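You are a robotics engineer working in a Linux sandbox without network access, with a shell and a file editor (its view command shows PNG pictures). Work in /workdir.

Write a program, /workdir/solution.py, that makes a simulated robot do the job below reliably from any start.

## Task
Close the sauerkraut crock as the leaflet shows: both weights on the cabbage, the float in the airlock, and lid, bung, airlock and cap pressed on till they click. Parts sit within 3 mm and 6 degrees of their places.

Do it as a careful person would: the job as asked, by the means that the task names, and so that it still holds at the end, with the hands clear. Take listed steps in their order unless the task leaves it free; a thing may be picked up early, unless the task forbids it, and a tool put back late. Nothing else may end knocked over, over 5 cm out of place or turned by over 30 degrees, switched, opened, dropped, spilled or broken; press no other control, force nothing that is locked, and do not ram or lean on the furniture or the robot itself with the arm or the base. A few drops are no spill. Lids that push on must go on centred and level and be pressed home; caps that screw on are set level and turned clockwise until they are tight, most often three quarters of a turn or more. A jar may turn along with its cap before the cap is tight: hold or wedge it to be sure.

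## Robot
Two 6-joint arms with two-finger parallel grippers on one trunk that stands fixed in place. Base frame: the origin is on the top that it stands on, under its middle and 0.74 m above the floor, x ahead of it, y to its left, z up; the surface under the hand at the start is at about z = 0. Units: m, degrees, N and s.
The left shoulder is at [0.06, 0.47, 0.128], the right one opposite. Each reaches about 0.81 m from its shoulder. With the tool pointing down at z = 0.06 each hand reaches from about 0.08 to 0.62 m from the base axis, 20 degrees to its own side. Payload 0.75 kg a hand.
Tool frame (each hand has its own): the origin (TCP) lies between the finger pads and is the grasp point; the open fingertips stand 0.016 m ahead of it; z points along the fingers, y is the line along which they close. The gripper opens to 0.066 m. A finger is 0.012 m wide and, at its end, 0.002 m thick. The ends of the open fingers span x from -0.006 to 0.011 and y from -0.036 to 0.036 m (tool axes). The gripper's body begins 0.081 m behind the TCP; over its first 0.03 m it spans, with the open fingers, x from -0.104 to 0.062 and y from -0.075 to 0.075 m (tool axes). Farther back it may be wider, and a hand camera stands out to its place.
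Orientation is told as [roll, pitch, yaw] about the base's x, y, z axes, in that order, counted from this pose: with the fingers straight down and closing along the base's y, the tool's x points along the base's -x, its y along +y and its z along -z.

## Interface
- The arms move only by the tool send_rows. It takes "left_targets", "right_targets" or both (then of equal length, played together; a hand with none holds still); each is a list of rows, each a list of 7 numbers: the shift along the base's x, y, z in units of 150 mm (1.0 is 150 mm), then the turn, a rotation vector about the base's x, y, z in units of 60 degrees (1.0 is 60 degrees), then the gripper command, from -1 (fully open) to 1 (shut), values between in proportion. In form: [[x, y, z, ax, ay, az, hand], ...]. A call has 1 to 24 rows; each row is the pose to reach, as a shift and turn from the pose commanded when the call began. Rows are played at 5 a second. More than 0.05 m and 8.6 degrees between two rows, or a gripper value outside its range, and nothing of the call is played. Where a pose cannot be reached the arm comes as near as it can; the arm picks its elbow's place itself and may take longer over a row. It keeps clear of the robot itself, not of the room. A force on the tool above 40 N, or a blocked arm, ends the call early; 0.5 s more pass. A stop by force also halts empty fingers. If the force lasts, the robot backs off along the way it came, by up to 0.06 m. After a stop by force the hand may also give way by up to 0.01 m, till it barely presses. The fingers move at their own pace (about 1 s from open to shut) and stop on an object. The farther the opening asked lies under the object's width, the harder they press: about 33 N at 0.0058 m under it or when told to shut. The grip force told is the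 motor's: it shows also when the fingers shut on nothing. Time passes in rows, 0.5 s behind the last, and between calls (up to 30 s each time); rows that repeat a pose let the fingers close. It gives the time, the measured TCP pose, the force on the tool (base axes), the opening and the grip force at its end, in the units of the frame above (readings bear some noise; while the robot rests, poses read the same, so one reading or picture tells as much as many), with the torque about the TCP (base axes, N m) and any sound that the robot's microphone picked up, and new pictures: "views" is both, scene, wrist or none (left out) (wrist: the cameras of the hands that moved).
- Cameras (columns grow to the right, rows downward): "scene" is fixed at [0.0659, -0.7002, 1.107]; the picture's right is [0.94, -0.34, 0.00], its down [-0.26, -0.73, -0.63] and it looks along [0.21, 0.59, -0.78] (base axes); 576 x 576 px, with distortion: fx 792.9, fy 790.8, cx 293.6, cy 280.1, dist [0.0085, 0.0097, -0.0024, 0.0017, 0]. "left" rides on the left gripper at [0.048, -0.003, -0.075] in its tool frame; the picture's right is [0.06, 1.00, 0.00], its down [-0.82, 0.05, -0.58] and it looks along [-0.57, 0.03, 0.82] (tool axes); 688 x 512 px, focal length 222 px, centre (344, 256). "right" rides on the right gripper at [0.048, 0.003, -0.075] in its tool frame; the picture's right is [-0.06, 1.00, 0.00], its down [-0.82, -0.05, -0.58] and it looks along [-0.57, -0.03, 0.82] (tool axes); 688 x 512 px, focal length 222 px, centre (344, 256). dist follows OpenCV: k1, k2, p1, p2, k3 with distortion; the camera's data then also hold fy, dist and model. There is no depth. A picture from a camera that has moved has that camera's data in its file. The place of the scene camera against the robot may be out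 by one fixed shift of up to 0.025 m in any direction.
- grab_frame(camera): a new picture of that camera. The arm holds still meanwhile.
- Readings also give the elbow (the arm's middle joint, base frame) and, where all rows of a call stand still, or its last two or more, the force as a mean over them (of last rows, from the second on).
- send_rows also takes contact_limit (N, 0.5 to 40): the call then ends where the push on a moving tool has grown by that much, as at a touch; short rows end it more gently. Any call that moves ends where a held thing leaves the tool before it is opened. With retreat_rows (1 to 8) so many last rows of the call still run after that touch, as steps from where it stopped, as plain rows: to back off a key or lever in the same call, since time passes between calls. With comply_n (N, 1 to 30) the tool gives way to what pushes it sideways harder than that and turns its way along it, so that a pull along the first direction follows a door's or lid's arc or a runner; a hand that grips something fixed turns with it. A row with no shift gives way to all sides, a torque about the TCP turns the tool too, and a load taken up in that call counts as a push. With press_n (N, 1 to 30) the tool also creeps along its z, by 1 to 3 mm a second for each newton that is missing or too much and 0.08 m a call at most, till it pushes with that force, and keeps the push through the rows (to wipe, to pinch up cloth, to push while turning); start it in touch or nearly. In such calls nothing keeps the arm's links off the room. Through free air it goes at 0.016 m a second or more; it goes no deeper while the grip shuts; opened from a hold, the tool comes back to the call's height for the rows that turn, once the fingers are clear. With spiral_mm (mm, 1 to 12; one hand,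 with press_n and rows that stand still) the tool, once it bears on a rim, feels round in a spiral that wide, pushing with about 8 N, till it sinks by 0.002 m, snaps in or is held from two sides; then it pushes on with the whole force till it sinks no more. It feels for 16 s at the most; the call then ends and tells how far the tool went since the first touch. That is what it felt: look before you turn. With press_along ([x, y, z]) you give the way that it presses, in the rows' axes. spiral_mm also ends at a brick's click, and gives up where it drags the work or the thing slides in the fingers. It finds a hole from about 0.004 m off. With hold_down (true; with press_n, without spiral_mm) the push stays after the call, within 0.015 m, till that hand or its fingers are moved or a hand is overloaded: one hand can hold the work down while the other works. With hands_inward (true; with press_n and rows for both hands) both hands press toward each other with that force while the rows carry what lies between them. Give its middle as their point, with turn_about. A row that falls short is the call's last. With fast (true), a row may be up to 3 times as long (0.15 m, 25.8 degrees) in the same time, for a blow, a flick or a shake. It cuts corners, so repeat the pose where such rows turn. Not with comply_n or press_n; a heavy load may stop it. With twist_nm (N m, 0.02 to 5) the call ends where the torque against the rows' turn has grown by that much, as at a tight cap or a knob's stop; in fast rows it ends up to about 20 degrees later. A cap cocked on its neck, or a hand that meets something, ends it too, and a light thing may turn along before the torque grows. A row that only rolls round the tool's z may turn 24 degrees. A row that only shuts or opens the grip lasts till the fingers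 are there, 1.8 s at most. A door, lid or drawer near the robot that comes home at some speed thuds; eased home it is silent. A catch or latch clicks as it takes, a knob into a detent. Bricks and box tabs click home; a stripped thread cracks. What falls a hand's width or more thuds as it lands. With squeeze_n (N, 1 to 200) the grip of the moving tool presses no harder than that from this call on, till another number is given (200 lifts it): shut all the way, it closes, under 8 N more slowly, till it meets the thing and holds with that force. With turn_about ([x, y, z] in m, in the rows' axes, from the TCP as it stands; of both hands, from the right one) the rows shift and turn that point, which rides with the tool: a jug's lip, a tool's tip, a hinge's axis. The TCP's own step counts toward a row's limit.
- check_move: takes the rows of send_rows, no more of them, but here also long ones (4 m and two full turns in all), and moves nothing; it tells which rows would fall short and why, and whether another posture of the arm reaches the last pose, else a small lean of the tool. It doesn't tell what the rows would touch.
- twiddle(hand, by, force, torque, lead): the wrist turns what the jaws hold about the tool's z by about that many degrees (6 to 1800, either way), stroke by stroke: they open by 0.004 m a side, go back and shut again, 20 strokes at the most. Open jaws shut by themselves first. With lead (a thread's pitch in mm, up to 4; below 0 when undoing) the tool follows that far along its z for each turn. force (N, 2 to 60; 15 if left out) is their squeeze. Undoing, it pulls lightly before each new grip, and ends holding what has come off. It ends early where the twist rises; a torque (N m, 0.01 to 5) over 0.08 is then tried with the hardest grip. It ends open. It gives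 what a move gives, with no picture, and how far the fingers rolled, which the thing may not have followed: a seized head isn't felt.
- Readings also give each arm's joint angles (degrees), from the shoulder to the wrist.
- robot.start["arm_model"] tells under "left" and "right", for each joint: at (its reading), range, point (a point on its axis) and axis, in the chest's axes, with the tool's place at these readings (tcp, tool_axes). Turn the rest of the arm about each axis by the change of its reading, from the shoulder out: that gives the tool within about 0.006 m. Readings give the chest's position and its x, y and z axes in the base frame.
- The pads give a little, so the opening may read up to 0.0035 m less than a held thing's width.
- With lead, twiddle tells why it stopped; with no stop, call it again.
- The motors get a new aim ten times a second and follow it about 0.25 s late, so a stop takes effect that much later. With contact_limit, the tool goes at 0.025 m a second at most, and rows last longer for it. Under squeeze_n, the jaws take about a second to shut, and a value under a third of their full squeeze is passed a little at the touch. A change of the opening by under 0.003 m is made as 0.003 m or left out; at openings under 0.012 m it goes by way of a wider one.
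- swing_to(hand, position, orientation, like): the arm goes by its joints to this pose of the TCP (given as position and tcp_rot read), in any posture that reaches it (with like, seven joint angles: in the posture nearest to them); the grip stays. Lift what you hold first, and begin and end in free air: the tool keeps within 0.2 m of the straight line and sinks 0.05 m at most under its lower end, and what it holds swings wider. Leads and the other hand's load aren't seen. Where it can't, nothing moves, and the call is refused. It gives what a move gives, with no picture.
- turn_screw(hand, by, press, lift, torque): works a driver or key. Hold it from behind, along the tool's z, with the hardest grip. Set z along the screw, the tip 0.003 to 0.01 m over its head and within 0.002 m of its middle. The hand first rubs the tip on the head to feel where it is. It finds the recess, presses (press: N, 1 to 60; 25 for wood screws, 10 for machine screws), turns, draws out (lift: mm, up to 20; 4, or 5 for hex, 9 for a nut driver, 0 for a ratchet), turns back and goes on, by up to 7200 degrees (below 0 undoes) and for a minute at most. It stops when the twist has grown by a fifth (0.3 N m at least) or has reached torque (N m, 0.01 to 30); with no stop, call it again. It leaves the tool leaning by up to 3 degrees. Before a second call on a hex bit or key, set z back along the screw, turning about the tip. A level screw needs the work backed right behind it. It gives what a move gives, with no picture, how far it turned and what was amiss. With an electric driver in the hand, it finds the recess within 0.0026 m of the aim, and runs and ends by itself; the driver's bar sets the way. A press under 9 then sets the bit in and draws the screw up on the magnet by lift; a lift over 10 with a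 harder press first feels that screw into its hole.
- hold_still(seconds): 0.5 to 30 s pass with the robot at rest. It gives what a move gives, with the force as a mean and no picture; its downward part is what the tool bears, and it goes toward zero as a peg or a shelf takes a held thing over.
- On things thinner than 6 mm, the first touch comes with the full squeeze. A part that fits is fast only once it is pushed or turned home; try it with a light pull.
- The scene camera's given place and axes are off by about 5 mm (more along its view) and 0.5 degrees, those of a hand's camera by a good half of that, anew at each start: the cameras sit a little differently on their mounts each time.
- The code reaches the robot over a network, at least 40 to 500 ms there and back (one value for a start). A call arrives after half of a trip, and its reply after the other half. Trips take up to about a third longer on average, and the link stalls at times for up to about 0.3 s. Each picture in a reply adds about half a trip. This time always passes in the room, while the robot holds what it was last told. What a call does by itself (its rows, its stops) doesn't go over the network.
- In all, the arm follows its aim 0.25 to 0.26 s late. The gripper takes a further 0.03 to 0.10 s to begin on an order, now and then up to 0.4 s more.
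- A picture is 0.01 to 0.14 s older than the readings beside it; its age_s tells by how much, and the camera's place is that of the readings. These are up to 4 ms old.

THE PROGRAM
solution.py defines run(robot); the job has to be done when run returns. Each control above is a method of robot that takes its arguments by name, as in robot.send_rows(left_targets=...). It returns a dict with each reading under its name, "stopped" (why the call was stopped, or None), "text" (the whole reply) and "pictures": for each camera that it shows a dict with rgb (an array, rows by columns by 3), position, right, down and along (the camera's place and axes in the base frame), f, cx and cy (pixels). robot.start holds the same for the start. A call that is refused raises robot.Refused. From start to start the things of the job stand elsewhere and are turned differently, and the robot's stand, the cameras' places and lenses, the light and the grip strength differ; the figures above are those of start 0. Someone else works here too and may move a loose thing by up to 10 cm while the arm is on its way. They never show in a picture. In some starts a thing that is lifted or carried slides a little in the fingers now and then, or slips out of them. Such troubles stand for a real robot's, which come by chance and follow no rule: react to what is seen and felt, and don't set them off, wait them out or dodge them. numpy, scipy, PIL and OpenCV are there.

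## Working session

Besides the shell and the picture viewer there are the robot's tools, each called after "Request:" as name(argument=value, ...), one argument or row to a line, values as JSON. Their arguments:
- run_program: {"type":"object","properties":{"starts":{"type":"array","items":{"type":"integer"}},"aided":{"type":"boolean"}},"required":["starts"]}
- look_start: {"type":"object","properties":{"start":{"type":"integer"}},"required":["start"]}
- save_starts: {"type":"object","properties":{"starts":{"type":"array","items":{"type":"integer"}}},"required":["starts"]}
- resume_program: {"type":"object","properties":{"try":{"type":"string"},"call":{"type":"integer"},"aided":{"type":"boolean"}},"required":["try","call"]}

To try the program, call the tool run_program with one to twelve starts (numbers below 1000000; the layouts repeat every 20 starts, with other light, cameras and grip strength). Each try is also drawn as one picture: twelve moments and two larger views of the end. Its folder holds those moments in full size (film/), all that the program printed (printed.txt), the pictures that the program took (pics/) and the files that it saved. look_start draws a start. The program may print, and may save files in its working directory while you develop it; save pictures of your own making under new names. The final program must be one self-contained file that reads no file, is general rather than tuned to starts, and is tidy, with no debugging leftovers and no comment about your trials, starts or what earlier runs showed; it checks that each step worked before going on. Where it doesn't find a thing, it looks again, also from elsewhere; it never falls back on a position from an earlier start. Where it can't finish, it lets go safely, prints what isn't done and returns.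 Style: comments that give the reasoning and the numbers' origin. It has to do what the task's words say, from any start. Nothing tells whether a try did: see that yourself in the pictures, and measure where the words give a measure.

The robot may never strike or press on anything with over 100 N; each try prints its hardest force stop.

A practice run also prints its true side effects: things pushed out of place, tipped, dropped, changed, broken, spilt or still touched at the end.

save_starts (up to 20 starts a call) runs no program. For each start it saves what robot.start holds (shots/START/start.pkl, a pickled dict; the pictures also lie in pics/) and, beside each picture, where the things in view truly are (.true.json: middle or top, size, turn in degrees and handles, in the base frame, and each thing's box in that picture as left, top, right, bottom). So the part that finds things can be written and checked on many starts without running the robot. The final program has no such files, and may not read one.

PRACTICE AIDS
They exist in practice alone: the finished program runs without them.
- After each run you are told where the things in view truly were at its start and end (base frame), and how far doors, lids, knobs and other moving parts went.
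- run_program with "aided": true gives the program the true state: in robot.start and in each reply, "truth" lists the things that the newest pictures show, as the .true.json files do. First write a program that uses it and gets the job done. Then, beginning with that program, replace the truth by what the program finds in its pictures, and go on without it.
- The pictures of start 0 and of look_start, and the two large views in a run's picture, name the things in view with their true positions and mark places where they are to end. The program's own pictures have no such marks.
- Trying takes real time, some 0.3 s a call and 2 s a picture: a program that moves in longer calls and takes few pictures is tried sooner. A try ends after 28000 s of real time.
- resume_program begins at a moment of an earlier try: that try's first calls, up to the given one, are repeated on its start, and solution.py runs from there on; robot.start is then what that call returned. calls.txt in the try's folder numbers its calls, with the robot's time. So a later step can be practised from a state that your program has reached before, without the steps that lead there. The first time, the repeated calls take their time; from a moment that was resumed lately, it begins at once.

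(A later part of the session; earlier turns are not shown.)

```bash
cd /workdir/dev; cat src/70_job.py
```

```text
# ---------------------------------------------------------------------------
# The job.
# ---------------------------------------------------------------------------
# The leaflet's order.  For each part: the height of the mouth that it goes into, and the heights of
# its lower end when the fingers let go and when it is in place.  They follow from the parts' sizes.
# The fingers don't fit into the airlock, so they let the float go with their tips 5 mm over its rim.
# For a part that has to click, push is the gap and the height at which the fingertips can press on it:
# beside the lid's collar, around the bung's hole, just inside the airlock's rim, on top of the cap.
Step = namedtuple("Step", "shape mouth release seat push")
STEPS = [Step(shape, *np.multiply(heights, MM), push and tuple(np.multiply(push, MM))) for shape, heights, push in [
    (WEIGHT, (135, 98, 98), None), (WEIGHT, (135, 98, 98), None), (LID, (135, 127, 127), (66, 147)),
    (BUNG, (163, 149, 149), (22, 175)), (CUP, (175, 153, 153), (18, 222)), (FLOAT, (230, 209, 189), None),
    (CAP, (230, 217, 217), (12, 233))]]
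LID_STEP, LID_TOP, TUBE_TOP = STEPS[2], 147 * MM, 222 * MM
# Where a mouth may truly be, along and across the camera's view, the likeliest place first:
# a picture tells the distance least well.
PROBES = np.array(sorted(itertools.product(np.arange(-4, 4.1, 0.25), repeat=2),
                         key=lambda probe: np.hypot(probe[0], 1.4 * probe[1]))) * MM
# The play of the tightest fit, the cap's on the airlock; this many goes cover 3 mm all round.
PLAY, GOES = 1.3 * MM, 12
# Poses of the left hand for a look round, as (x, y, z, heading, lean); the right hand's
# are their mirror images.  They cover the table and turn every wrist joint.
SURVEY = [(0.27, 0.21, 0.28, -15, 12), (0.38, 0.2, 0.27, -125, 0), (0.22, 0.1, 0.28, 35, -10),
          (0.36, 0.22, 0.27, 110, 8), (0.34, 0.3, 0.28, -95, 20)]
CLEAR_HEIGHT = 0.28  # with the TCP this high the fingers are over the closed crock
# A plan that costs more than this has the arm at a limit or the hand close to something.
AWKWARD = 10
# How many moves a step may take, and how often the same setback may come.
ATTEMPTS, REPEATS = 24, 5


class Missing(Setback):
    """A part has to be looked for afresh."""

    def __init__(self, part, why="isn't where it was"):
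        super().__init__(f"the {part.shape.name} {why}")
        self.part = part


class Job:
    def __init__(self, robot):
        self.robot = robot
        self.world = World()
        self.arms = [Arm(robot, self.world, side) for side in SIDES]
        self.planner = Planner(self.world, self.arms)
        # Until the crock is seen, its pose only says where a search begins: in the middle of the arms' reach.
        self.crock = Part(CROCK, shift(0.35 * X), FOUND)  # its shape grows by all that has clicked onto it
        self.fitted = []  # the parts of the steps that are done
        self.last_seen = {}  # where to begin looking for a shape that is missing
        self.rounds = Counter()  # how often each arm has looked round
        self.view = None  # the latest
        self.overview = [self.view_of(arm, robot.start["pictures"][arm.side]) for arm in self.arms]
        self.chosen = None  # the pose that the part in hand was taken for
        self.earlier_clicks = 0  # those that aren't the present part's
        self.setback = None  # the last one, until the hands are clear of it

    # -- looking ------------------------------------------------------------

    def view_of(self, arm, picture):
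        view = View(arm.side, picture, arm.gap)
        arm.q = view.q
        arm.offsets.append(between(arm.reading, view.read_tool))
        if self.world.seat_support[arm.side] < 0.95 and arm.grip == -1 and not arm.load:
            self.world.find_fingers(view)
        self.world.aim(view)
        other = self.planner.other(arm)
        view.mask_robot(*self.world.balls(other.side, other.q, other.gap))
        view.carried = [(each.load.shape, each.tool @ each.in_hand) for each in self.arms if each.load]
        self.view = view
        return view

    def picture(self, arm):
        return self.view_of(arm, self.robot.grab_frame(camera=arm.side)["pictures"][arm.side])

    def pictures_from(self, arm, poses):
        """A picture from each pose, or from a little above it where something tall is in the way."""
        views = []
        for pose in poses:
            tools = shift(np.outer(np.arange(0.03 if arm.load else 0, 0.1, 0.01), Z)) @ pose
            q = np.clip(self.world.joints(arm.side, tools)[0], Q_LOW, Q_HIGH)
            room = self.planner.clearance(arm, q, arm.gap, self.planner.parked(self.planner.other(arm)))
            free = (room > 5 * MM) & (self.planner.room_for(tools[:, :3, 3]) > HOVER)
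            if free.any():
                self.go_to(arm, tools[free.argmax()])
                views.append(self.picture(arm))
        return views

    def look_round(self, arm):
        """Pictures of the whole table, from other places each time; the arm ends parked."""
        out, rounds = np.sign(SHOULDER[arm.side][1]), self.rounds[arm]
        self.rounds[arm] += 1
        aside = shift(carry(turn(2, 100 * DEG * rounds), 0.04 * X * min(rounds, 1)))
        views = self.pictures_from(arm, [aside @ aimed([x, out * y, z], out * heading * DEG, lean * DEG)
                                         for x, y, z, heading, lean in SURVEY])
        self.park(arm)
        return views + [self.picture(arm)]

    def look_over(self, arm, place):
        """Pictures of a place and its surroundings, with the fingers hiding a different side in each."""
        way = (place - SHOULDER[arm.side])[:2]
        position = np.r_[SHOULDER[arm.side][:2] + way * np.clip(norm(way), 0.3, 0.42) / norm(way), 0.28]
        pose = aimed(position, np.arctan2(way[1], way[0]), np.clip(2 * (norm(way) - 0.4), 0, 0.5))
        return self.pictures_from(arm, pose @ turn(2, np.array([-50, 50]) * DEG))

    def survey(self):
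        """Find the parts, calibrate both arms on them and map the rest of the table.

        Called again, it starts afresh with more pictures from the arms that are still in doubt."""
        world, views = self.world, self.overview
        for arm in self.arms:
            self.park(arm)
        for arm in self.arms:
            if not world.calibrated(arm.side):
                # A close view of the crock ties an arm to the other one most surely.
                views += self.look_over(arm, self.crock.middle) if self.crock in world.parts else []
                views += self.look_round(arm)
        world.parts.clear()
        world.solve()
        for view in views:
            world.learn_tint(view)
        # The big parts come first: with the arms calibrated on them the small ones are told more surely.
        for shape in (CROCK, LID, WEIGHT, WEIGHT, CAP, BUNG, FLOAT, CUP):
            for place in world.discover(views, shape, RESTS[shape][:1])[:1]:
                part = world.add(Part(shape, levelled(shape, place[0][2].pose, RESTS[shape]), FOUND))
                for merit, view, result in place:
                    # Poor matches, and those that have the part the other way round, would spoil the rest.
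                    if merit > 1.5 and length_of(between(part.pose, result.pose))[1] < 30 * DEG:
                        world.record(view, part, result)
                world.solve()
                if shape is CUP:
                    world.check_stem(views, part)
        # Now that all is known roughly, each sighting is made again from a close guess.
        for view in views:
            world.aim(view)
            for part in world.parts:
                part.sightings = [sighting for sighting in part.sightings if sighting[1] is not view.q]
            world.update(view, world.parts)
        world.map_table(views)
        self.crock = next((part for part in world.parts if part.shape is CROCK), self.crock)

    def search(self, shape, rests, last):
        """Find a part afresh: around the pose in which it was last seen, then all over the table.

        It may rest in one of the given ways or, after a fall, askew on something else."""
        world, views, near = self.world, [], last[:3, 3]
        arms = sorted(self.arms, key=lambda arm: norm(near - SHOULDER[arm.side]) + bool(arm.load))
        for thorough, arm in itertools.product((False, True), arms):
            views += self.look_round(arm) if thorough else self.look_over(arm, near)
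            finds = [(place[0][0] - 0.1 * askew, askew, place[0][2].pose) for askew in (False, True)
                     for place in world.discover(views, shape, rests, askew)[:1]]
            # It may also be just where it was, and have been hidden or badly lit.
            prior = belief(last, shift(near), *NUDGED)
            stayed = [fit(view, shape, last, prior, world.things(view), 4) for view in views]
            finds += [(1 + result.support, False, result.pose) for result in filter(convincing, stayed)]
            merit, askew, pose = max(finds, key=lambda find: find[0], default=(0, False, None))
            # A doubtful match will do only when the whole table has shown nothing better.
            if merit > (1.5 if thorough and arm is arms[1] else 1.7):
                part = Part(shape, pose, ASKEW) if askew else Part(shape, levelled(shape, pose, rests), FOUND)
                world.add(part)
                if shape is CUP and lies(part.pose):
                    world.check_stem(views, part)
                for view in views:
                    world.aim(view)
                    world.update(view, [part])
                # A look-alike or a picture of the part doesn't stay in place from one view to the next.
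                if len(part.sightings) > 1:
                    world.map_table(views)
                    return part
                world.remove(part)
        raise Setback(f"the {shape.name} is nowhere to be seen")

    def find_crock(self):
        """Once the lid is on, the crock is known by that."""
        shape, height = (LID, LID_STEP.seat) if len(self.fitted) > 2 else (CROCK, 0.0)
        found = self.search(shape, [raised(RESTS[shape][0], height)], self.on_axis(height))
        self.world.remove(found)
        self.relocate(self.world.add(self.crock), found.pose)

    def relocate(self, part, pose):
        """Believe a part to be at a new pose.  What lies in the crock goes with it."""
        if not part.level:
            return self.world.move(part, pose, ASKEW)
        pose = levelled(part.shape, pose, [part.anchor])
        if part is self.crock:
            for inside in set(self.fitted) & set(self.world.parts):
                self.relocate(inside, shift((pose - part.pose)[:3, 3]) @ inside.pose)
        self.world.move(part, pose, NUDGED)

    def refit_load(self, arm, view):
        """See how the part lies in the fingers now: it may have slid down or swung between the pads."""
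        if arm.gap < arm.width / 2:
            raise Setback(f"the {arm.load.shape.name} slipped out of the fingers")
        shape, held, pad = arm.load.shape, view.tool @ arm.in_hand, view.tool @ shift(PAD)
        best = fit(view, shape, held, belief(held, pad, 0.3 * MM, 0.15 * DEG), [], 3)
        # Some other pose nearly always fits a little better, so a slide has to be clearly more likely.
        merit = best.support + 0.15 if best else 0
        for sunk, swung in itertools.product((0, 3, 7, 12), (0, -8, 8)) if merit < 1 else []:
            guess = raised(pad @ turn(1, swung * DEG) @ inv(pad) @ held, -sunk * MM)
            prior = belief(guess, pad, np.array([2, 1, 2]) * MM, np.array([1, 3, 2]) * DEG)
            result, rarity = fit(view, shape, guess, prior, [], 12), 0.003 * sunk + 0.01 * abs(swung)
            if result and result.support - rarity > merit:
                best, merit = result, result.support - rarity
        # The black bung may hardly show against the fingers; then it is taken to lie as it did.
        if best and best.support > 0.4:
            arm.in_hand = inv(view.tool) @ best.pose
            view.carried = [(shape, best.pose)]

    def look(self, arm, *wanted):
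        """Take a picture and bring everything in it up to date.  The wanted parts have to show."""
        world, view = self.world, self.picture(arm)
        if arm.load:
            self.refit_load(arm, view)
        for part in wanted:
            here, nearby = world.track(view, part), world.track(view, part, NUDGED if part.level else ASKEW)
            if nearby and nearby.support > (here.support + 0.08 if here else 0):
                self.relocate(part, nearby.pose)
        results = world.update(view, world.parts)
        for part in wanted:
            if not results[part]:
                raise Missing(part)
        return view

    # -- moving -------------------------------------------------------------

    def travel(self, arm, q):
        try:
            arm.follow(self.planner.route(arm, q), pace=0.8 if arm.load else 1.0, rest=2)
        except Setback:
            self.planner.shunned.append(self.world.tool(arm.side, q))
            raise

    def go_to(self, arm, tool):
        self.park(self.planner.other(arm))
        self.travel(arm, np.clip(self.world.joints(arm.side, tool)[0], Q_LOW, Q_HIGH))

    def away(self, arm):
        return abs(arm.q - self.planner.parked(arm)).max() > 6 * DEG

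    def park(self, arm):
        if self.away(arm):
            self.travel(arm, self.planner.parked(arm))

    # -- handling -----------------------------------------------------------

    def take(self, plan):
        arm, part, hold = plan.arm, plan.part, plan.hold
        arm.set_gap(hold.opening)
        self.go_to(arm, raised(part.pose @ plan.grasp, HOVER))
        view = self.look(arm, part)
        if part.shape is CUP and lies(part.pose) and self.world.check_stem([view], part):
            raise Setback("the airlock lies the other way round")
        arm.glide(raised(part.pose @ plan.grasp, 0.6 * HOVER))
        self.look(arm, part)
        if arm.lower(part.pose @ plan.grasp, PAD, step=9 * MM) > 3 * MM:
            raise Setback(f"the fingers met something beside the {part.shape.name}")
        arm.set_gap(0, hold.squeeze)
        if not 0.65 * hold.width < arm.gap < hold.width + 5 * MM:
            raise Missing(part)
        # The pads draw the part to their middle, but it still stands on its floor.
        view = self.picture(arm)
        drawn = self.world.track(view, part, NUDGED if part.level else ASKEW)
        arm.load, arm.width, arm.in_hand = part, hold.width, inv(view.tool) @ (drawn.pose if drawn else part.pose)
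        self.world.remove(part)
        arm.rise(HOVER)

    def best_goal(self, arm, goals, drop=6 * MM):
        """Of these poses for the load, and their turns about its axis, the one that the arm reaches best.

        A part that is held lower down than planned has to be let go higher up, by this drop at the most."""
        goals = (np.asarray(goals)[:, None] @ spins_of(arm.load.shape)).reshape(-1, 4, 4)
< truncated lines 273-298 >
...way down to the table")
        self.let_go(arm, levelled(shape, arm.tool @ arm.in_hand, RESTS[shape]), NUDGED)
        self.look(arm, part)

    # -- the leaflet's steps --------------------------------------------------

    def on_axis(self, height):
        return shift(carry(self.crock.pose, Z * height))

    def goals_for(self, step):
        """The poses in which to let the part go.  The first weight may be turned any way; the second faces it."""
        if step.shape is not WEIGHT:
            return [self.on_axis(step.release)]
        if self.fitted:
            return [self.on_axis(step.release) @ turn(2, yaw_of(self.fitted[0].pose) + np.pi)]
        return self.on_axis(step.release) @ SPINS

    def loose(self, shape):
        return [part for part in self.world.parts if part.shape is shape and part not in self.fitted]

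    def sits(self, part, step, within):
        """Whether a part lies within this distance of its place, and within the task's 6 degrees less a margin."""
        facing = step.shape is WEIGHT and self.fitted and part is not self.fitted[0]
        yaw = yaw_of(self.fitted[0].pose) + np.pi if facing else yaw_of(part.pose)
        miss = between(part.pose @ shift(part.shape.middle),
                       self.on_axis(step.seat) @ turn(2, yaw) @ shift(part.shape.middle))
        return (length_of(miss) < [within, 5 * DEG]).all()

    def clicks(self):
        return sum(arm.clicks for arm in self.arms)

    def clicked(self, step):
        """Whether this step's part has been heard to take, and not to pop off again."""
        return bool(step.push) and self.clicks() > self.earlier_clicks

    def plan_for(self, step):
        goals, parts = self.goals_for(step), self.loose(step.shape)
        # One that lies amiss in the crock is in the way of the other.
        parts = [part for part in parts if part.middle[2] > CABBAGE][:1] or parts
        options = [self.planner.plans(part, HOLDS[step.shape], goals) for part in parts]
        if len(options) == 2:
            # The turn of the first weight has to suit the second too.
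            costs = np.minimum([[plan.cost for plan in plans] for plans in options], 2 * AWKWARD)
            totals = 1.01 * costs + np.roll(costs[::-1], len(goals) // 2, axis=1)
            return sum(options, [])[totals.argmin()]
        return min(options[0], key=lambda plan: plan.cost)

    def vantage(self, arm, hover):
        """A pose beside this one from which the crock shows past the lid.  The hand tilts only if it has to."""
        ways, tilts = np.tile(SPINS[::3, :3, 0], (3, 1)), np.repeat([0, -25 * DEG, 25 * DEG], len(SPINS[::3]))
        tools = shift(0.18 * ways + np.outer(abs(np.sin(tilts)), Z) * LID.radius) @ hover @ turn(1, tilts)
        room = self.planner.room_for(carry(tools @ arm.in_hand, np.vstack(LID.pieces))).min(-1)
        costs = self.planner.effort(arm, tools, arm.gap) + 10 * abs(tilts) + 100 * (room < 0.025)
        view = copy.copy(self.view)
        for index, tool in enumerate(tools):
            view.tool, view.pose = tool, tool @ self.world.seat[arm.side]
            costs[index] += 2000 / (1 + view.in_sight(CROCK, self.crock.pose, [(LID, tool @ arm.in_hand)]))
        return tools[costs.argmin()] if np.isfinite(costs.min()) else hover

    def wrong_end(self, arm):
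        """Note that the load's closed end is down, and return the setback that this is."""
        arm.in_hand = end_for_end(arm.in_hand, arm.load.shape.middle)
        arm.load.pose = arm.tool @ arm.in_hand
        return Setback(f"the {arm.load.shape.name} is upside down")

    def insert(self, arm, step, goal):
        """Bring the load over its seat, lower it in and, if it is a push fit, press it home."""
        part, release = arm.load, goal[2, 3] - self.crock.pose[2, 3]
        self.earlier_clicks = self.clicks()

        def over(height, aside=np.zeros(3)):
            """The tool's pose with the load at this height, and this far off the crock's axis."""
            return shift(aside) @ self.on_axis(height) @ turn(2, yaw_of(goal)) @ inv(arm.in_hand)

        wanted = [self.crock]
        if step.shape is LID:
            # The lid hides the crock once it is over it, so the last look at the crock is from beside it.
            self.go_to(arm, self.vantage(arm, over(step.mouth + 0.045)))
            self.look(arm, wanted.pop())
        self.go_to(arm, over(step.mouth + 0.04))
        self.look(arm, *wanted)
        # A weight passes the rim a little towards the crock's middle, where it has room to spare.
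        inset = -2 * MM * goal[:3, 1] * (step.shape is WEIGHT)
        entered = max(release + 2.5 * MM, step.mouth - 0.012)
        sideways = arm.tool[:3, 1] * [1, 1, 0]
        probes = inset + PROBES @ [np.cross(sideways, Z), sideways]
        for _ in range(GOES):
            arm.lower(over(step.mouth + 7 * MM, probes[0]), arm.in_hand[:3, 3], step=9 * MM)
            self.look(arm, *wanted)
            foot = arm.in_hand[:3, 3]
            # A joint that breaks loose can throw the hand 3 mm off, so it lines up again just over the mouth.
            arm.lower(over(step.mouth + 2.5 * MM, probes[0]), foot, within=0.6 * MM)
            height = entered + arm.lower(over(entered, probes[0]), foot)
            if height < step.mouth - 3 * MM:
                break
            # It has caught on an edge.  That rules out where it has truly been, not where it was aimed.
            caught = carry(arm.tool, foot) - carry(over(height), foot)
            probes = probes[norm(probes - caught, axis=1) > PLAY]
            arm.rise(0.025)
        else:
            if step.shape is CAP:
                raise self.wrong_end(arm)
            raise Setback(f"the {step.shape.name} keeps catching on an edge")
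        # A loose part that has met something is pushed no further.
        if step.push or height < entered + 3 * MM:
            height = release + arm.lower(over(release, probes[0] - inset), foot, within=2 * MM if step.push else MM)
        short = height - release
        if short > 4 * MM and not step.push:
            if step.shape is FLOAT and abs(height - TUBE_TOP) < 5 * MM:
                raise self.wrong_end(arm)  # only the open end goes over the airlock's inner tube
            raise Setback(f"the {step.shape.name} doesn't go all the way in")
        seat = self.on_axis(step.seat) @ turn(2, yaw_of(goal))
        if step.push:
            if not self.clicked(step):
                arm.set_gap(0)
                arm.press(PAD, short + 4 * MM)
            # The pads may have slid down past the part's edge; only wide open are they sure to clear it.
            self.let_go(arm, seat, ASKEW, OPEN_GAP - arm.width)
        else:
            # The float falls out of a crack; any wider, the fingers could wedge in the airlock's mouth.
            self.let_go(arm, seat, NUDGED, CRACK if step.shape is FLOAT else RELEASE)
        # A fit may take, or come apart again, as the fingers leave it; so it counts only now.
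        self.look(arm, self.fasten(part, step) if self.clicked(step) else part)

    def push_home(self, part, step):
        """Press on a part with the fingertips, which can push harder than the pads can hold."""
        gap, height = step.push
        leans = np.arange(-40, 41, 10) * DEG
        # A leaning finger bears with a corner of its end.
        spots = FINGER_MIDDLE + FINGER_TIP * Z + np.outer(np.sign(leans) * PAD_ASIDE, X)
        tools = self.on_axis(height) @ SPINS[:, None] @ aimed(np.zeros(3), 0, leans) @ shift(-spots)
        costs = np.array([self.planner.effort(arm, tools, gap, [self.crock, part]) for arm in self.arms])
        if not np.isfinite(costs.min()):
            raise Setback(f"neither hand can press on the {step.shape.name}")
        side, spin, lean = np.unravel_index(costs.argmin(), costs.shape)
        arm, grip = self.arms[side], inv(self.crock.pose) @ tools[spin, lean]
        arm.set_gap(OPEN_GAP)
        self.go_to(arm, raised(self.crock.pose @ grip, 0.04))
        # From above, the lid hides the crock.
        self.look(arm, *([part] if step.shape is LID else [self.crock, part]))
        arm.set_gap(gap)
        short = arm.lower(self.crock.pose @ grip, spots[lean])
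        if not self.clicked(step) and short < 0.01:
            arm.press(spots[lean], short + 6 * MM, shove=True)
        arm.rise(0.045)
        arm.set_gap(OPEN_GAP)
        if not self.clicked(step):
            raise Setback(f"the {step.shape.name} doesn't click")
        self.look(arm, self.fasten(part, step))

    def fasten(self, part, step):
        """Make a part that has clicked one with the crock, which is returned.  What it covers can be forgotten."""
        self.fitted.append(part)
        self.earlier_clicks = self.clicks()
        for each in [each for each in self.world.parts if each is self.crock or each in self.fitted]:
            self.world.remove(each)
        self.crock.shape = self.crock.shape.topped(part.shape, step.seat)
        self.crock.restart(levelled(self.crock.shape, self.crock.pose, [np.eye(4)]), NUDGED)
        return self.world.add(self.crock)

    def find_all(self, step):
        """Make sure that the crock and the parts for this step are known."""
        if self.crock not in self.world.parts:
            self.find_crock()
        held = sum(bool(arm.load) for arm in self.arms)
        while len(self.loose(step.shape)) + held < STEPS[len(self.fitted):].count(step):
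            floor = step.seat if step.shape in (WEIGHT, LID) else LID_TOP
            rests = [raised(rest, height) for height in (0, floor) for rest in RESTS[step.shape]
                     if not (upturned(rest) and step.shape in ALIKE_AT_BOTH_ENDS)]
            rests += [raised(resting(step.shape, UPRIGHT), height) for height in (step.seat, step.mouth)]
            self.search(step.shape, rests, self.last_seen.get(step.shape, self.on_axis(step.seat)))

    def fetch(self, step):
        """Take a part for this step; or, where that is awkward, first lay it somewhere better."""
        goals, plan = self.goals_for(step), self.plan_for(step)
        relay = self.planner.relay(plan.part, goals) if plan.cost > AWKWARD else plan
        if not np.isfinite(min(plan.cost, relay.cost)):
            # More pictures may show that there is room after all.
            raise Missing(plan.part, "lies where neither hand can take it to its place")
        if relay.cost < plan.cost:
            self.take(relay)
            self.look(relay.arm)
            self.set_aside(relay.arm, [relay.goal])
        else:
            self.take(plan)
            self.chosen = plan.goal

    def attempt(self, step, tries):
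        """Get one move further with a step, from whatever state things are in."""
        self.find_all(step)
        arm = next((arm for arm in self.arms if arm.load), None)
        if arm:
            self.look(arm)
            goals = [self.chosen] if step.shape is WEIGHT and not self.fitted else self.goals_for(step)
            goal = self.best_goal(arm, goals, min(6 * MM, step.mouth - step.release - 6 * MM))
            tries["insert"] += 1
            # After two goes in vain, a fresh grip may do better.
            if goal is None or tries["insert"] > 2:
                return self.set_aside(arm, self.planner.spare_places(arm.load))
            return self.insert(arm, step, goal)
        tries["insert"] = 0
        for part in self.loose(step.shape):
            # A weight is laid again if it is near the task's 3 mm.  The others are centred by what they sit in.
            if self.sits(part, step, 2.6 * MM if step.shape is WEIGHT else 6 * MM):
                if not step.push:
                    return self.fitted.append(part)
                if self.clicked(step):
                    return self.fasten(part, step)
                if tries["push"] < 2:
                    tries["push"] += 1
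                    return self.push_home(part, step)
            if step.shape is CAP and self.sits(part, step._replace(seat=step.mouth), 5 * MM):
                # Only with its closed end down can the cap rest level on the airlock's rim.
                self.world.move(part, end_for_end(part.pose, CAP.middle), NUDGED)
        tries["push"] = 0
        return self.fetch(step)

    def recover(self, setback):
        """Note what is missing, and get the hands clear of what went wrong."""
        if isinstance(setback, Missing) and setback.part in self.world.parts:
            self.last_seen[setback.part.shape] = setback.part.pose
            self.world.remove(setback.part)
        for arm in filter(self.away, self.arms):
            self.planner.shunned.append(arm.tool)
            arm.send([arm.aim] * 3)
            if arm.load and arm.gap < arm.width / 2:
                self.last_seen[arm.load.shape], arm.load = arm.tool @ arm.in_hand, None
            if not arm.load and arm.grip == 1:
                arm.set_gap(arm.gap + RELEASE)
            arm.rise(np.clip(CLEAR_HEIGHT - arm.tool[2, 3], 0, 0.04))
            if not arm.load:
                arm.set_gap(OPEN_GAP)

    def persist(self, action, done, limit):
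        """Repeat an action, recovering from its setbacks, until it is done or clearly in vain."""
        setbacks = Counter()
        for _ in range(limit):
            if done() or max(setbacks.values(), default=0) > REPEATS:
                break
            try:
                if self.setback:
                    self.recover(self.setback)
                self.setback = None
                action()
            except (Setback, ValueError) as setback:  # the latter from a fit that has run away
                print(f"Setback: {setback}")
                setbacks[str(setback)] += 1
                self.setback = setback
        return done()

    def withdraw(self):
        """Lay down what is still held, and park both hands."""
        for arm in self.arms:
            if arm.load:
                self.set_aside(arm, self.planner.spare_places(arm.load))
        for arm in self.arms:
            self.park(arm)

    def work(self):
        self.persist(self.survey, lambda: all(map(self.world.calibrated, SIDES)), 3)
        for number, step in enumerate(STEPS):
            tries = Counter()
            if not self.persist(lambda: self.attempt(step, tries), lambda: len(self.fitted) > number, ATTEMPTS):
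                break
        clear = self.persist(self.withdraw, lambda: not any(arm.load or self.away(arm) for arm in self.arms), 4)
        undone = [f"the {step.shape.name} isn't in its place" for step in STEPS[len(self.fitted):]]
        if self.clicks() < sum(bool(step.push) for step in STEPS[:len(self.fitted)]):
            undone.append("a part that had clicked has come off again")
        if not clear:
            undone.append("the hands aren't empty and clear")
        print(f"Not done: {'; '.join(undone)}." if undone else "The crock is closed.")


def run(robot):
    Job(robot).work()
```

```bash
cd /workdir/dev; cat y14.py; cat src/50_arm.py
```

```text
import glob,re,sys,numpy as np,pickle,os,cv2
np.set_printoptions(precision=1,suppress=True,linewidth=200)
out=[]
for f in sorted(sum([glob.glob(f'/workdir/runs/{p}*/detail.txt') for p in sys.argv[1:]],[])):
    t=open(f).read()
    if not os.path.exists(f[:-10]+'states.pkl') or 'sits float True' not in t: continue
    blk=[b for b in t.split('== ') if b.startswith('insert float')][-1]
    if 'sits float True' not in blk or 'Setback' in blk: continue
    looks=[int(x) for x in re.findall(r'\[(\d+)\] t\d+ look',blk)]
    L=pickle.load(open(f[:-10]+'log.pkl','rb'));S=pickle.load(open(f[:-10]+'states.pkl','rb'))
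    def off(i):
        tr={x['name']:x for x in L[i][2].get('truth') or []}
        if 'airlock float' in tr and 'airlock cup' in tr: return (np.array(tr['airlock float']['centre'])-tr['airlock cup']['centre'])[:2]*1e3,tr['airlock float']['tilt']
        return np.full(2,np.nan),np.nan
    later=[off(i)[0] for i in range(looks[-1],len(L)) if L[i][2]['pictures'] and np.isfinite(off(i)[0]).all()]
    low=[l for l in blk.split('\n') if l.startswith('   lower')]
    miss=lambda l:np.array(re.findall(r'\[(.*?)\]',l.split(' ang ')[0])[-1].split(),float)
    key=[k for k in S if k[0]==looks[-1]][0];st=S[key];pic=L[looks[-1]][2]['pictures'][key[1]]
    out.append(dict(run=f.split('/')[3],hover=off(looks[-2])[0],tilt=off(looks[-2])[1],m0=miss(low[0]),m1=miss(low[-1]),after=off(looks[-1])[0],end=later[-1] if later else np.full(2,np.nan),
       est=np.array(re.search(r'sits float True \[(.*?)\]',blk)[1].split(),float)[:2],st=st,pic=pic,lean=int(re.search(r'lean (\d+)',blk)[1])))
pickle.dump(out,open('/workdir/tmp/floats.pkl','wb'))
g=lambda k:np.array([o[k] for o in out])
pred=g('hover')-g('m0')[:,:2]+g('m1')[:,:2];ok=np.isfinite(pred+g('after')).all(1);print(len(out),ok.sum())
A=np.array([[o['st']['tool'][:2,1],[o['st']['tool'][1,1],-o['st']['tool'][0,1]]] for o in out])
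for n,v in dict(vision=g('hover')-g('m0')[:,:2],motion=g('m1')[:,:2],pred=pred,after=g('after'),fall=g('after')-pred,cap=g('end')-g('after'),est=g('est')-g('after')).items():
    v=np.einsum('nij,nj->ni',A,v)[ok];print(f'{n:8s} across/along mean',v.mean(0).round(2).tolist(),'sd',v.std(0).round(2).tolist(),'r pct',np.percentile(np.hypot(*v.T),[50,90,97,100]))
for i in np.argsort(-np.nan_to_num(np.hypot(*g('end').T)))[:10]: o=out[i];print(o['run'],'pred',pred[i],'tilt',o['tilt'],'after',o['after'],'end',o['end'],'est',o['est'],'lean',o['lean'])


# ---------------------------------------------------------------------------
# Moving.
# ---------------------------------------------------------------------------
class Setback(Exception):
    """A step went wrong in a way that another attempt may mend."""


# The longest row: a little under the interface's 0.05 m and 8.6 degrees.
ROW = np.array([0.042, 7.2 * DEG])
ROW_UNITS = np.repeat([0.15, 60 * DEG], 3)
# N m for each radian that a joint is held back from its aim, from the torque readings under a push.
STIFFNESS = np.array([60, 230, 250, 22, 80, 12])
# How far each joint sags for each metre of lever at the hand's middle: by the arm's own
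# weight, and with a weight or the lid in the fingers.  At long reach that comes to 2 or 3 cm.
SAG, LOADED_SAG = np.array([[0, 2.6, 1.5, 7, 3, 0], [0, 3.2, 2.1, 12, 6, 0]]) * DEG
FULL_SQUEEZE = 200  # the interface's number for no limit
FORCE_STOP = 40  # N at which the robot ends a call
# What counts as the same miss in a fine move: sideways, in height, in tilt and in turn.
FINE = np.array([0.3 * MM, 0.3 * MM, MM, DEG, DEG, 0.5 * DEG])


def dead_band(q):
    """How far friction lets each joint rest behind its aim: half the motion lost when it turns back.

    The shoulder's grows with its load, that is with the wrist's reach.  The wrist joints run freely."""
    reach = norm(links("left", q)[3][..., :2, 3] - SHOULDER["left"][:2], axis=-1)
    return (np.array([0.26, 0.05, 0.45, 0, 0, 0]) + 1.45 * reach[..., None] * np.eye(6)[1]) * DEG


def length_of(twist):
    """How far a twist shifts, and how far it turns."""
    return np.stack([norm(twist[..., :3], axis=-1), norm(twist[..., 3:], axis=-1)], -1)


def densely(path, step):
    """Joint angles along straight legs through the path, at most a step apart."""
    legs = [np.linspace(start, end, 2 + int(abs(end - start).max() / step))[1:] for start, end in zip(path, path[1:])]
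    return np.vstack([path[0], *legs])


class Arm:
    def __init__(self, robot, world, side):
        self.robot, self.world, self.side = robot, world, side
        self.offsets = []  # of the camera's reading from the tool's, which has a small fixed error
        self.read(robot.start)
        self.load = None  # the part in the fingers
        self.width = 0.0  # how wide it is between them
        self.in_hand = None  # its pose in the tool frame
        self.aim = self.q + self.sag(self.q)  # the joint angles that the motors are aiming at
        self.lead = np.zeros(6)  # how far friction keeps them behind that, by the way that they last moved
        self.grip = -1.0
        self.clicks = 0  # push fits heard to take, less those heard to pop apart

    def read(self, reply):
        turned = Rotation.from_euler("xyz", reply[self.side + "_tcp_rot"], degrees=True).as_matrix()
        self.reading = axes_pose(turned, reply[self.side + "_position"]) @ TOOL_DOWN
        offset = np.median(self.offsets, axis=0) if self.offsets else np.zeros(6)
        self.q = inverse(self.side, nudged(self.reading, offset))[0]
        self.gap = reply[self.side + "_finger_gap"]
        self.force = np.array(reply[self.side + "_force"])

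    @property
    def tool(self):
        return self.world.tool(self.side, self.q)

    def sag(self, q):
        middle = (forward(self.side, q) @ shift(-Z * HAND_LENGTH / 2))[..., :3, 3]
        heavy = self.load and self.load.shape in (WEIGHT, LID)
        return jacobian(self.side, q, middle)[..., 2, :] * (LOADED_SAG if heavy else SAG)

    def send(self, aims, **options):
        """Play joint aims as rows.  Returns why the robot stopped early, if it did."""
        for first in range(0, len(aims), 24):
            batch = np.array(aims[first:first + 24])
            rows = between(forward(self.side, self.aim), forward(self.side, batch)) / ROW_UNITS
            rows = np.c_[rows, np.full(len(rows), self.grip)]
            try:
                reply = self.robot.send_rows(**{self.side + "_targets": rows.tolist()}, views="none", **options)
            except self.robot.Refused as refusal:
                raise Setback(f"a move of the {self.side} arm was refused: {refusal}") from refusal
            self.read(reply)
            heard = str(reply.get("heard"))
            self.clicks += ("snap" in heard or "click" in heard) - ("pop" in heard)
            for aim, band in zip(batch, dead_band(batch)):
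                self.aim, self.lead = aim, np.clip(self.lead + aim - self.aim, -band, band)
            # After a stop, or a row that fell short, the robot counts from where the tool is.
            if reply["stopped"] or "out of reach" in reply["text"]:
                self.aim, self.lead = self.q, np.zeros(6)
                return reply["stopped"] or "out of reach"
        return None

    def off_walls(self, path):
        """The path with the upper arm leant back no farther than the walls allow; the forearm keeps its slope."""
        sideways = np.sin(path[:, 0])
        room = abs(np.where(sideways > 0, *self.world.walls) - SHOULDER[self.side][1]) - ELBOW_BACK[1]
        limit = np.arcsin(room / np.maximum(ELBOW_BACK[0] * abs(sideways), room))
        return path + np.outer(np.maximum(-limit - path[:, 1], 0), [0, 1, -1, 0, 0, 0])

    def follow(self, path, pace=1.0, rest=1):
        """Move through free air along a path of joint angles, easing in and out, at this share of the top speed."""
        path = self.off_walls(densely([self.q, *path], 0.25 * DEG))
        leads = [self.lead]
        for step, band in zip(np.diff(path, axis=0), dead_band(path[1:])):
            leads.append(np.clip(leads[-1] + 5 * step, -band, band))
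        aims = np.vstack([self.aim, (path + leads + self.sag(path))[1:]])
        poses = forward(self.side, aims)
        progress = np.r_[0, np.cumsum((length_of(between(poses[:-1], poses[1:])) / ROW).max(1) + 1e-9)]
        share = np.linspace(0, 1, 2 + int(1.5 * progress[-1] / pace))[1:]
        marks = np.r_[3 * share**2 - 2 * share**3, np.ones(rest)] * progress[-1]
        stopped = self.send(np.stack([np.interp(marks, progress, joint) for joint in aims.T], 1))
        if stopped and "blocked" in stopped:
            # A few degrees back along the way take the arm off what it has met.
            self.send(aims[abs(path - self.q).max(1).argmin()::-8][:4])
        if stopped:
            raise Setback(f"the {self.side} arm was stopped: {stopped}")
        # Counting from where the arm has got to keeps the errors of these estimates from adding up.
        self.aim = self.q + self.lead + self.sag(self.q)

    def glide(self, tool, pace=0.3):
        """Move straight to a pose through free air; it lands within some millimetres."""
        step = between(self.tool, tool)
        shares = np.linspace(0, 1, 2 + int((length_of(step) / [0.01, 3 * DEG]).max()))[1:]
        path = self.world.joints(self.side, nudged(self.tool, np.outer(shares, step)))[0]
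        self.follow(np.clip(path, Q_LOW - 5 * DEG, Q_HIGH + 3 * DEG), pace)

    def rise(self, height):
        self.glide(raised(self.tool, height))

    def levers(self, spot):
        return jacobian(self.side, self.q + self.world.errors[UNKNOWNS[self.side]][:6], carry(self.tool, spot))

    def lower(self, tool, spot, within=MM, step=7 * MM):
        """Come down to a pose in short steps, with a spot of the tool frame kept right over its place.

        The three big joints stick by millimetres whenever they turn back, so each keeps to its way
        unless it is far out, and the wrist mends the rest.  It ends early where the hand stops
        following, at about 10 N.  Returns how high the spot still is."""
        stalls, behind = 0, 0.0
        for _ in range(8 + int(length_of(between(self.tool, tool))[0] / step)):
            miss = between(self.tool @ shift(spot), tool @ shift(spot))
            height, aside, levers = -miss[2], norm(miss[:2]), self.levers(spot)
            if (aside < within and height < MM) or (stalls > 1 and behind > min(9 * MM, 2 * height)):
                break
            way = np.linalg.solve(levers, miss)
            far = abs(way) > (0.3 if height > 9 * MM else 0.9) * DEG
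            lead = np.sign(np.where(far | (self.lead == 0), way, self.lead)) * dead_band(self.q)
            # Less than the whole rest is asked for, since a joint that breaks loose adds to it.
            drop = min(step, height if height < 3 * MM else 0.7 * height)
            if aside > within + 0.2 * height or (lead * self.lead < 0).any():
                drop = min(drop, 0.2 * height)
            wanted = np.r_[0.8 * miss[:2], -drop, 0.5 * miss[3:]]
            bounds = np.where(lead > 0, 0, -4 * DEG), np.where(lead < 0, 0, 4 * DEG)
            change = lsq_linear(np.vstack([levers / FINE[:, None], np.eye(6) / (4 * DEG)]),
                                np.r_[wanted / FINE, np.zeros(6)], bounds).x
            if self.send([self.aim + change + lead - self.lead] * 3):
                break
            asked, sunk = -levers[2] @ change, height + between(self.tool @ shift(spot), tool @ shift(spot))[2]
            behind = max(0, behind + asked - sunk)
            stalls = stalls + 1 if sunk < 0.3 * asked or asked < 0.5 * MM < behind else 0
        return -between(self.tool @ shift(spot), tool @ shift(spot))[2]

    def press(self, spot, travel, shove=False):
        """Push straight down at a spot, harder and harder, until something clicks.

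        Each joint's aim runs ahead by just what makes it bear its share, so the hand neither
        tips nor pushes sideways.  The push ends if the spot sinks by more than this travel.
        The force reading includes friction, so the robot's stop can come too soon for a stiff
        fit; a shove adds the last 15 N in a single row, which the stop is too slow to prevent."""
        clicks, start, height = self.clicks, self.aim, carry(self.tool, spot)[2]
        down = np.linalg.solve(self.levers(spot), -np.eye(6)[2])
        per_newton = -self.levers(spot)[2] / STIFFNESS
        stopped, sunk = None, 0.0
        for force in np.arange(5, 60, 4):
            aim = start + sunk * down + force * per_newton
            stopped = self.send([(self.aim + aim) / 2, aim, aim])
            sunk = np.clip(height - carry(self.tool, spot)[2], sunk, sunk + 6 * MM)
            if stopped or self.clicks > clicks or sunk > travel:
                break
            if norm(self.force) > FORCE_STOP - 6:
                stopped = self.send([aim + 15 * per_newton] * 3) if shove else None
                break
        if not stopped:
            self.send(np.linspace(self.aim, start + sunk * down, 7)[1:])

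    def set_gap(self, gap, squeeze=FULL_SQUEEZE):
        """Open or shut the fingers to this gap; at 0 they grip with the squeeze given."""
        self.grip = float(np.clip(1 - 2 * gap / OPEN_GAP, -1, 1))
        self.send([self.aim] * 5, squeeze_n=squeeze)
```

```bash
cd /workdir/dev; sed -i "s#if not os.path.exists(f\[:-10\]+'states.pkl') or#if not os.path.exists(f[:-10]+'states.pkl') or not os.path.exists(f[:-10]+'log.pkl') or#" y14.py; ls /workdir/runs | sed 's/_.*//' | sort | uniq -c | tail -30; for r in $(ls /workdir/runs | sed 's/_.*//' | sort -u); do n=$(ls /workdir/runs/${r}*/log.pkl 2>/dev/null | wc -l); echo -n "$r:$n "; done; echo; df -h /workdir | tail -1
```

```text
      1 046
      1 047
      1 048
      1 049
      1 050
      6 051
      8 052
     12 053
     12 054
     12 055
      1 S00
      1 S01
      1 S02
      1 S03
      1 S04
      1 S05
      1 S06
      1 S07
      1 S08
      1 S09
      1 S10
      1 S11
      1 S12
      1 S13
      1 S14
      1 S15
      1 S16
      1 S17
      1 S18
      1 S19
002:0 003:1 004:0 005:1 006:1 007:1 008:1 009:1 010:1 011:1 012:1 013:1 014:1 015:0 016:3 017:0 018:0 019:5 024:11 025:10 026:10 027:0 028:11 029:11 030:11 031:5 032:12 033:12 034:12 035:0 036:12 037:2 038:0 039:1 040:0 041:0 042:0 043:0 044:0 045:0 046:0 047:0 048:0 049:0 050:0 051:6 052:8 053:12 054:0 055:0 S00:0 S01:0 S02:0 S03:0 S04:0 S05:0 S06:0 S07:0 S08:0 S09:0 S10:0 S11:0 S12:0 S13:0 S14:0 S15:0 S16:0 S17:0 S18:0 S19:0 
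/dev/vda        252G   18G   64G  22% /
```

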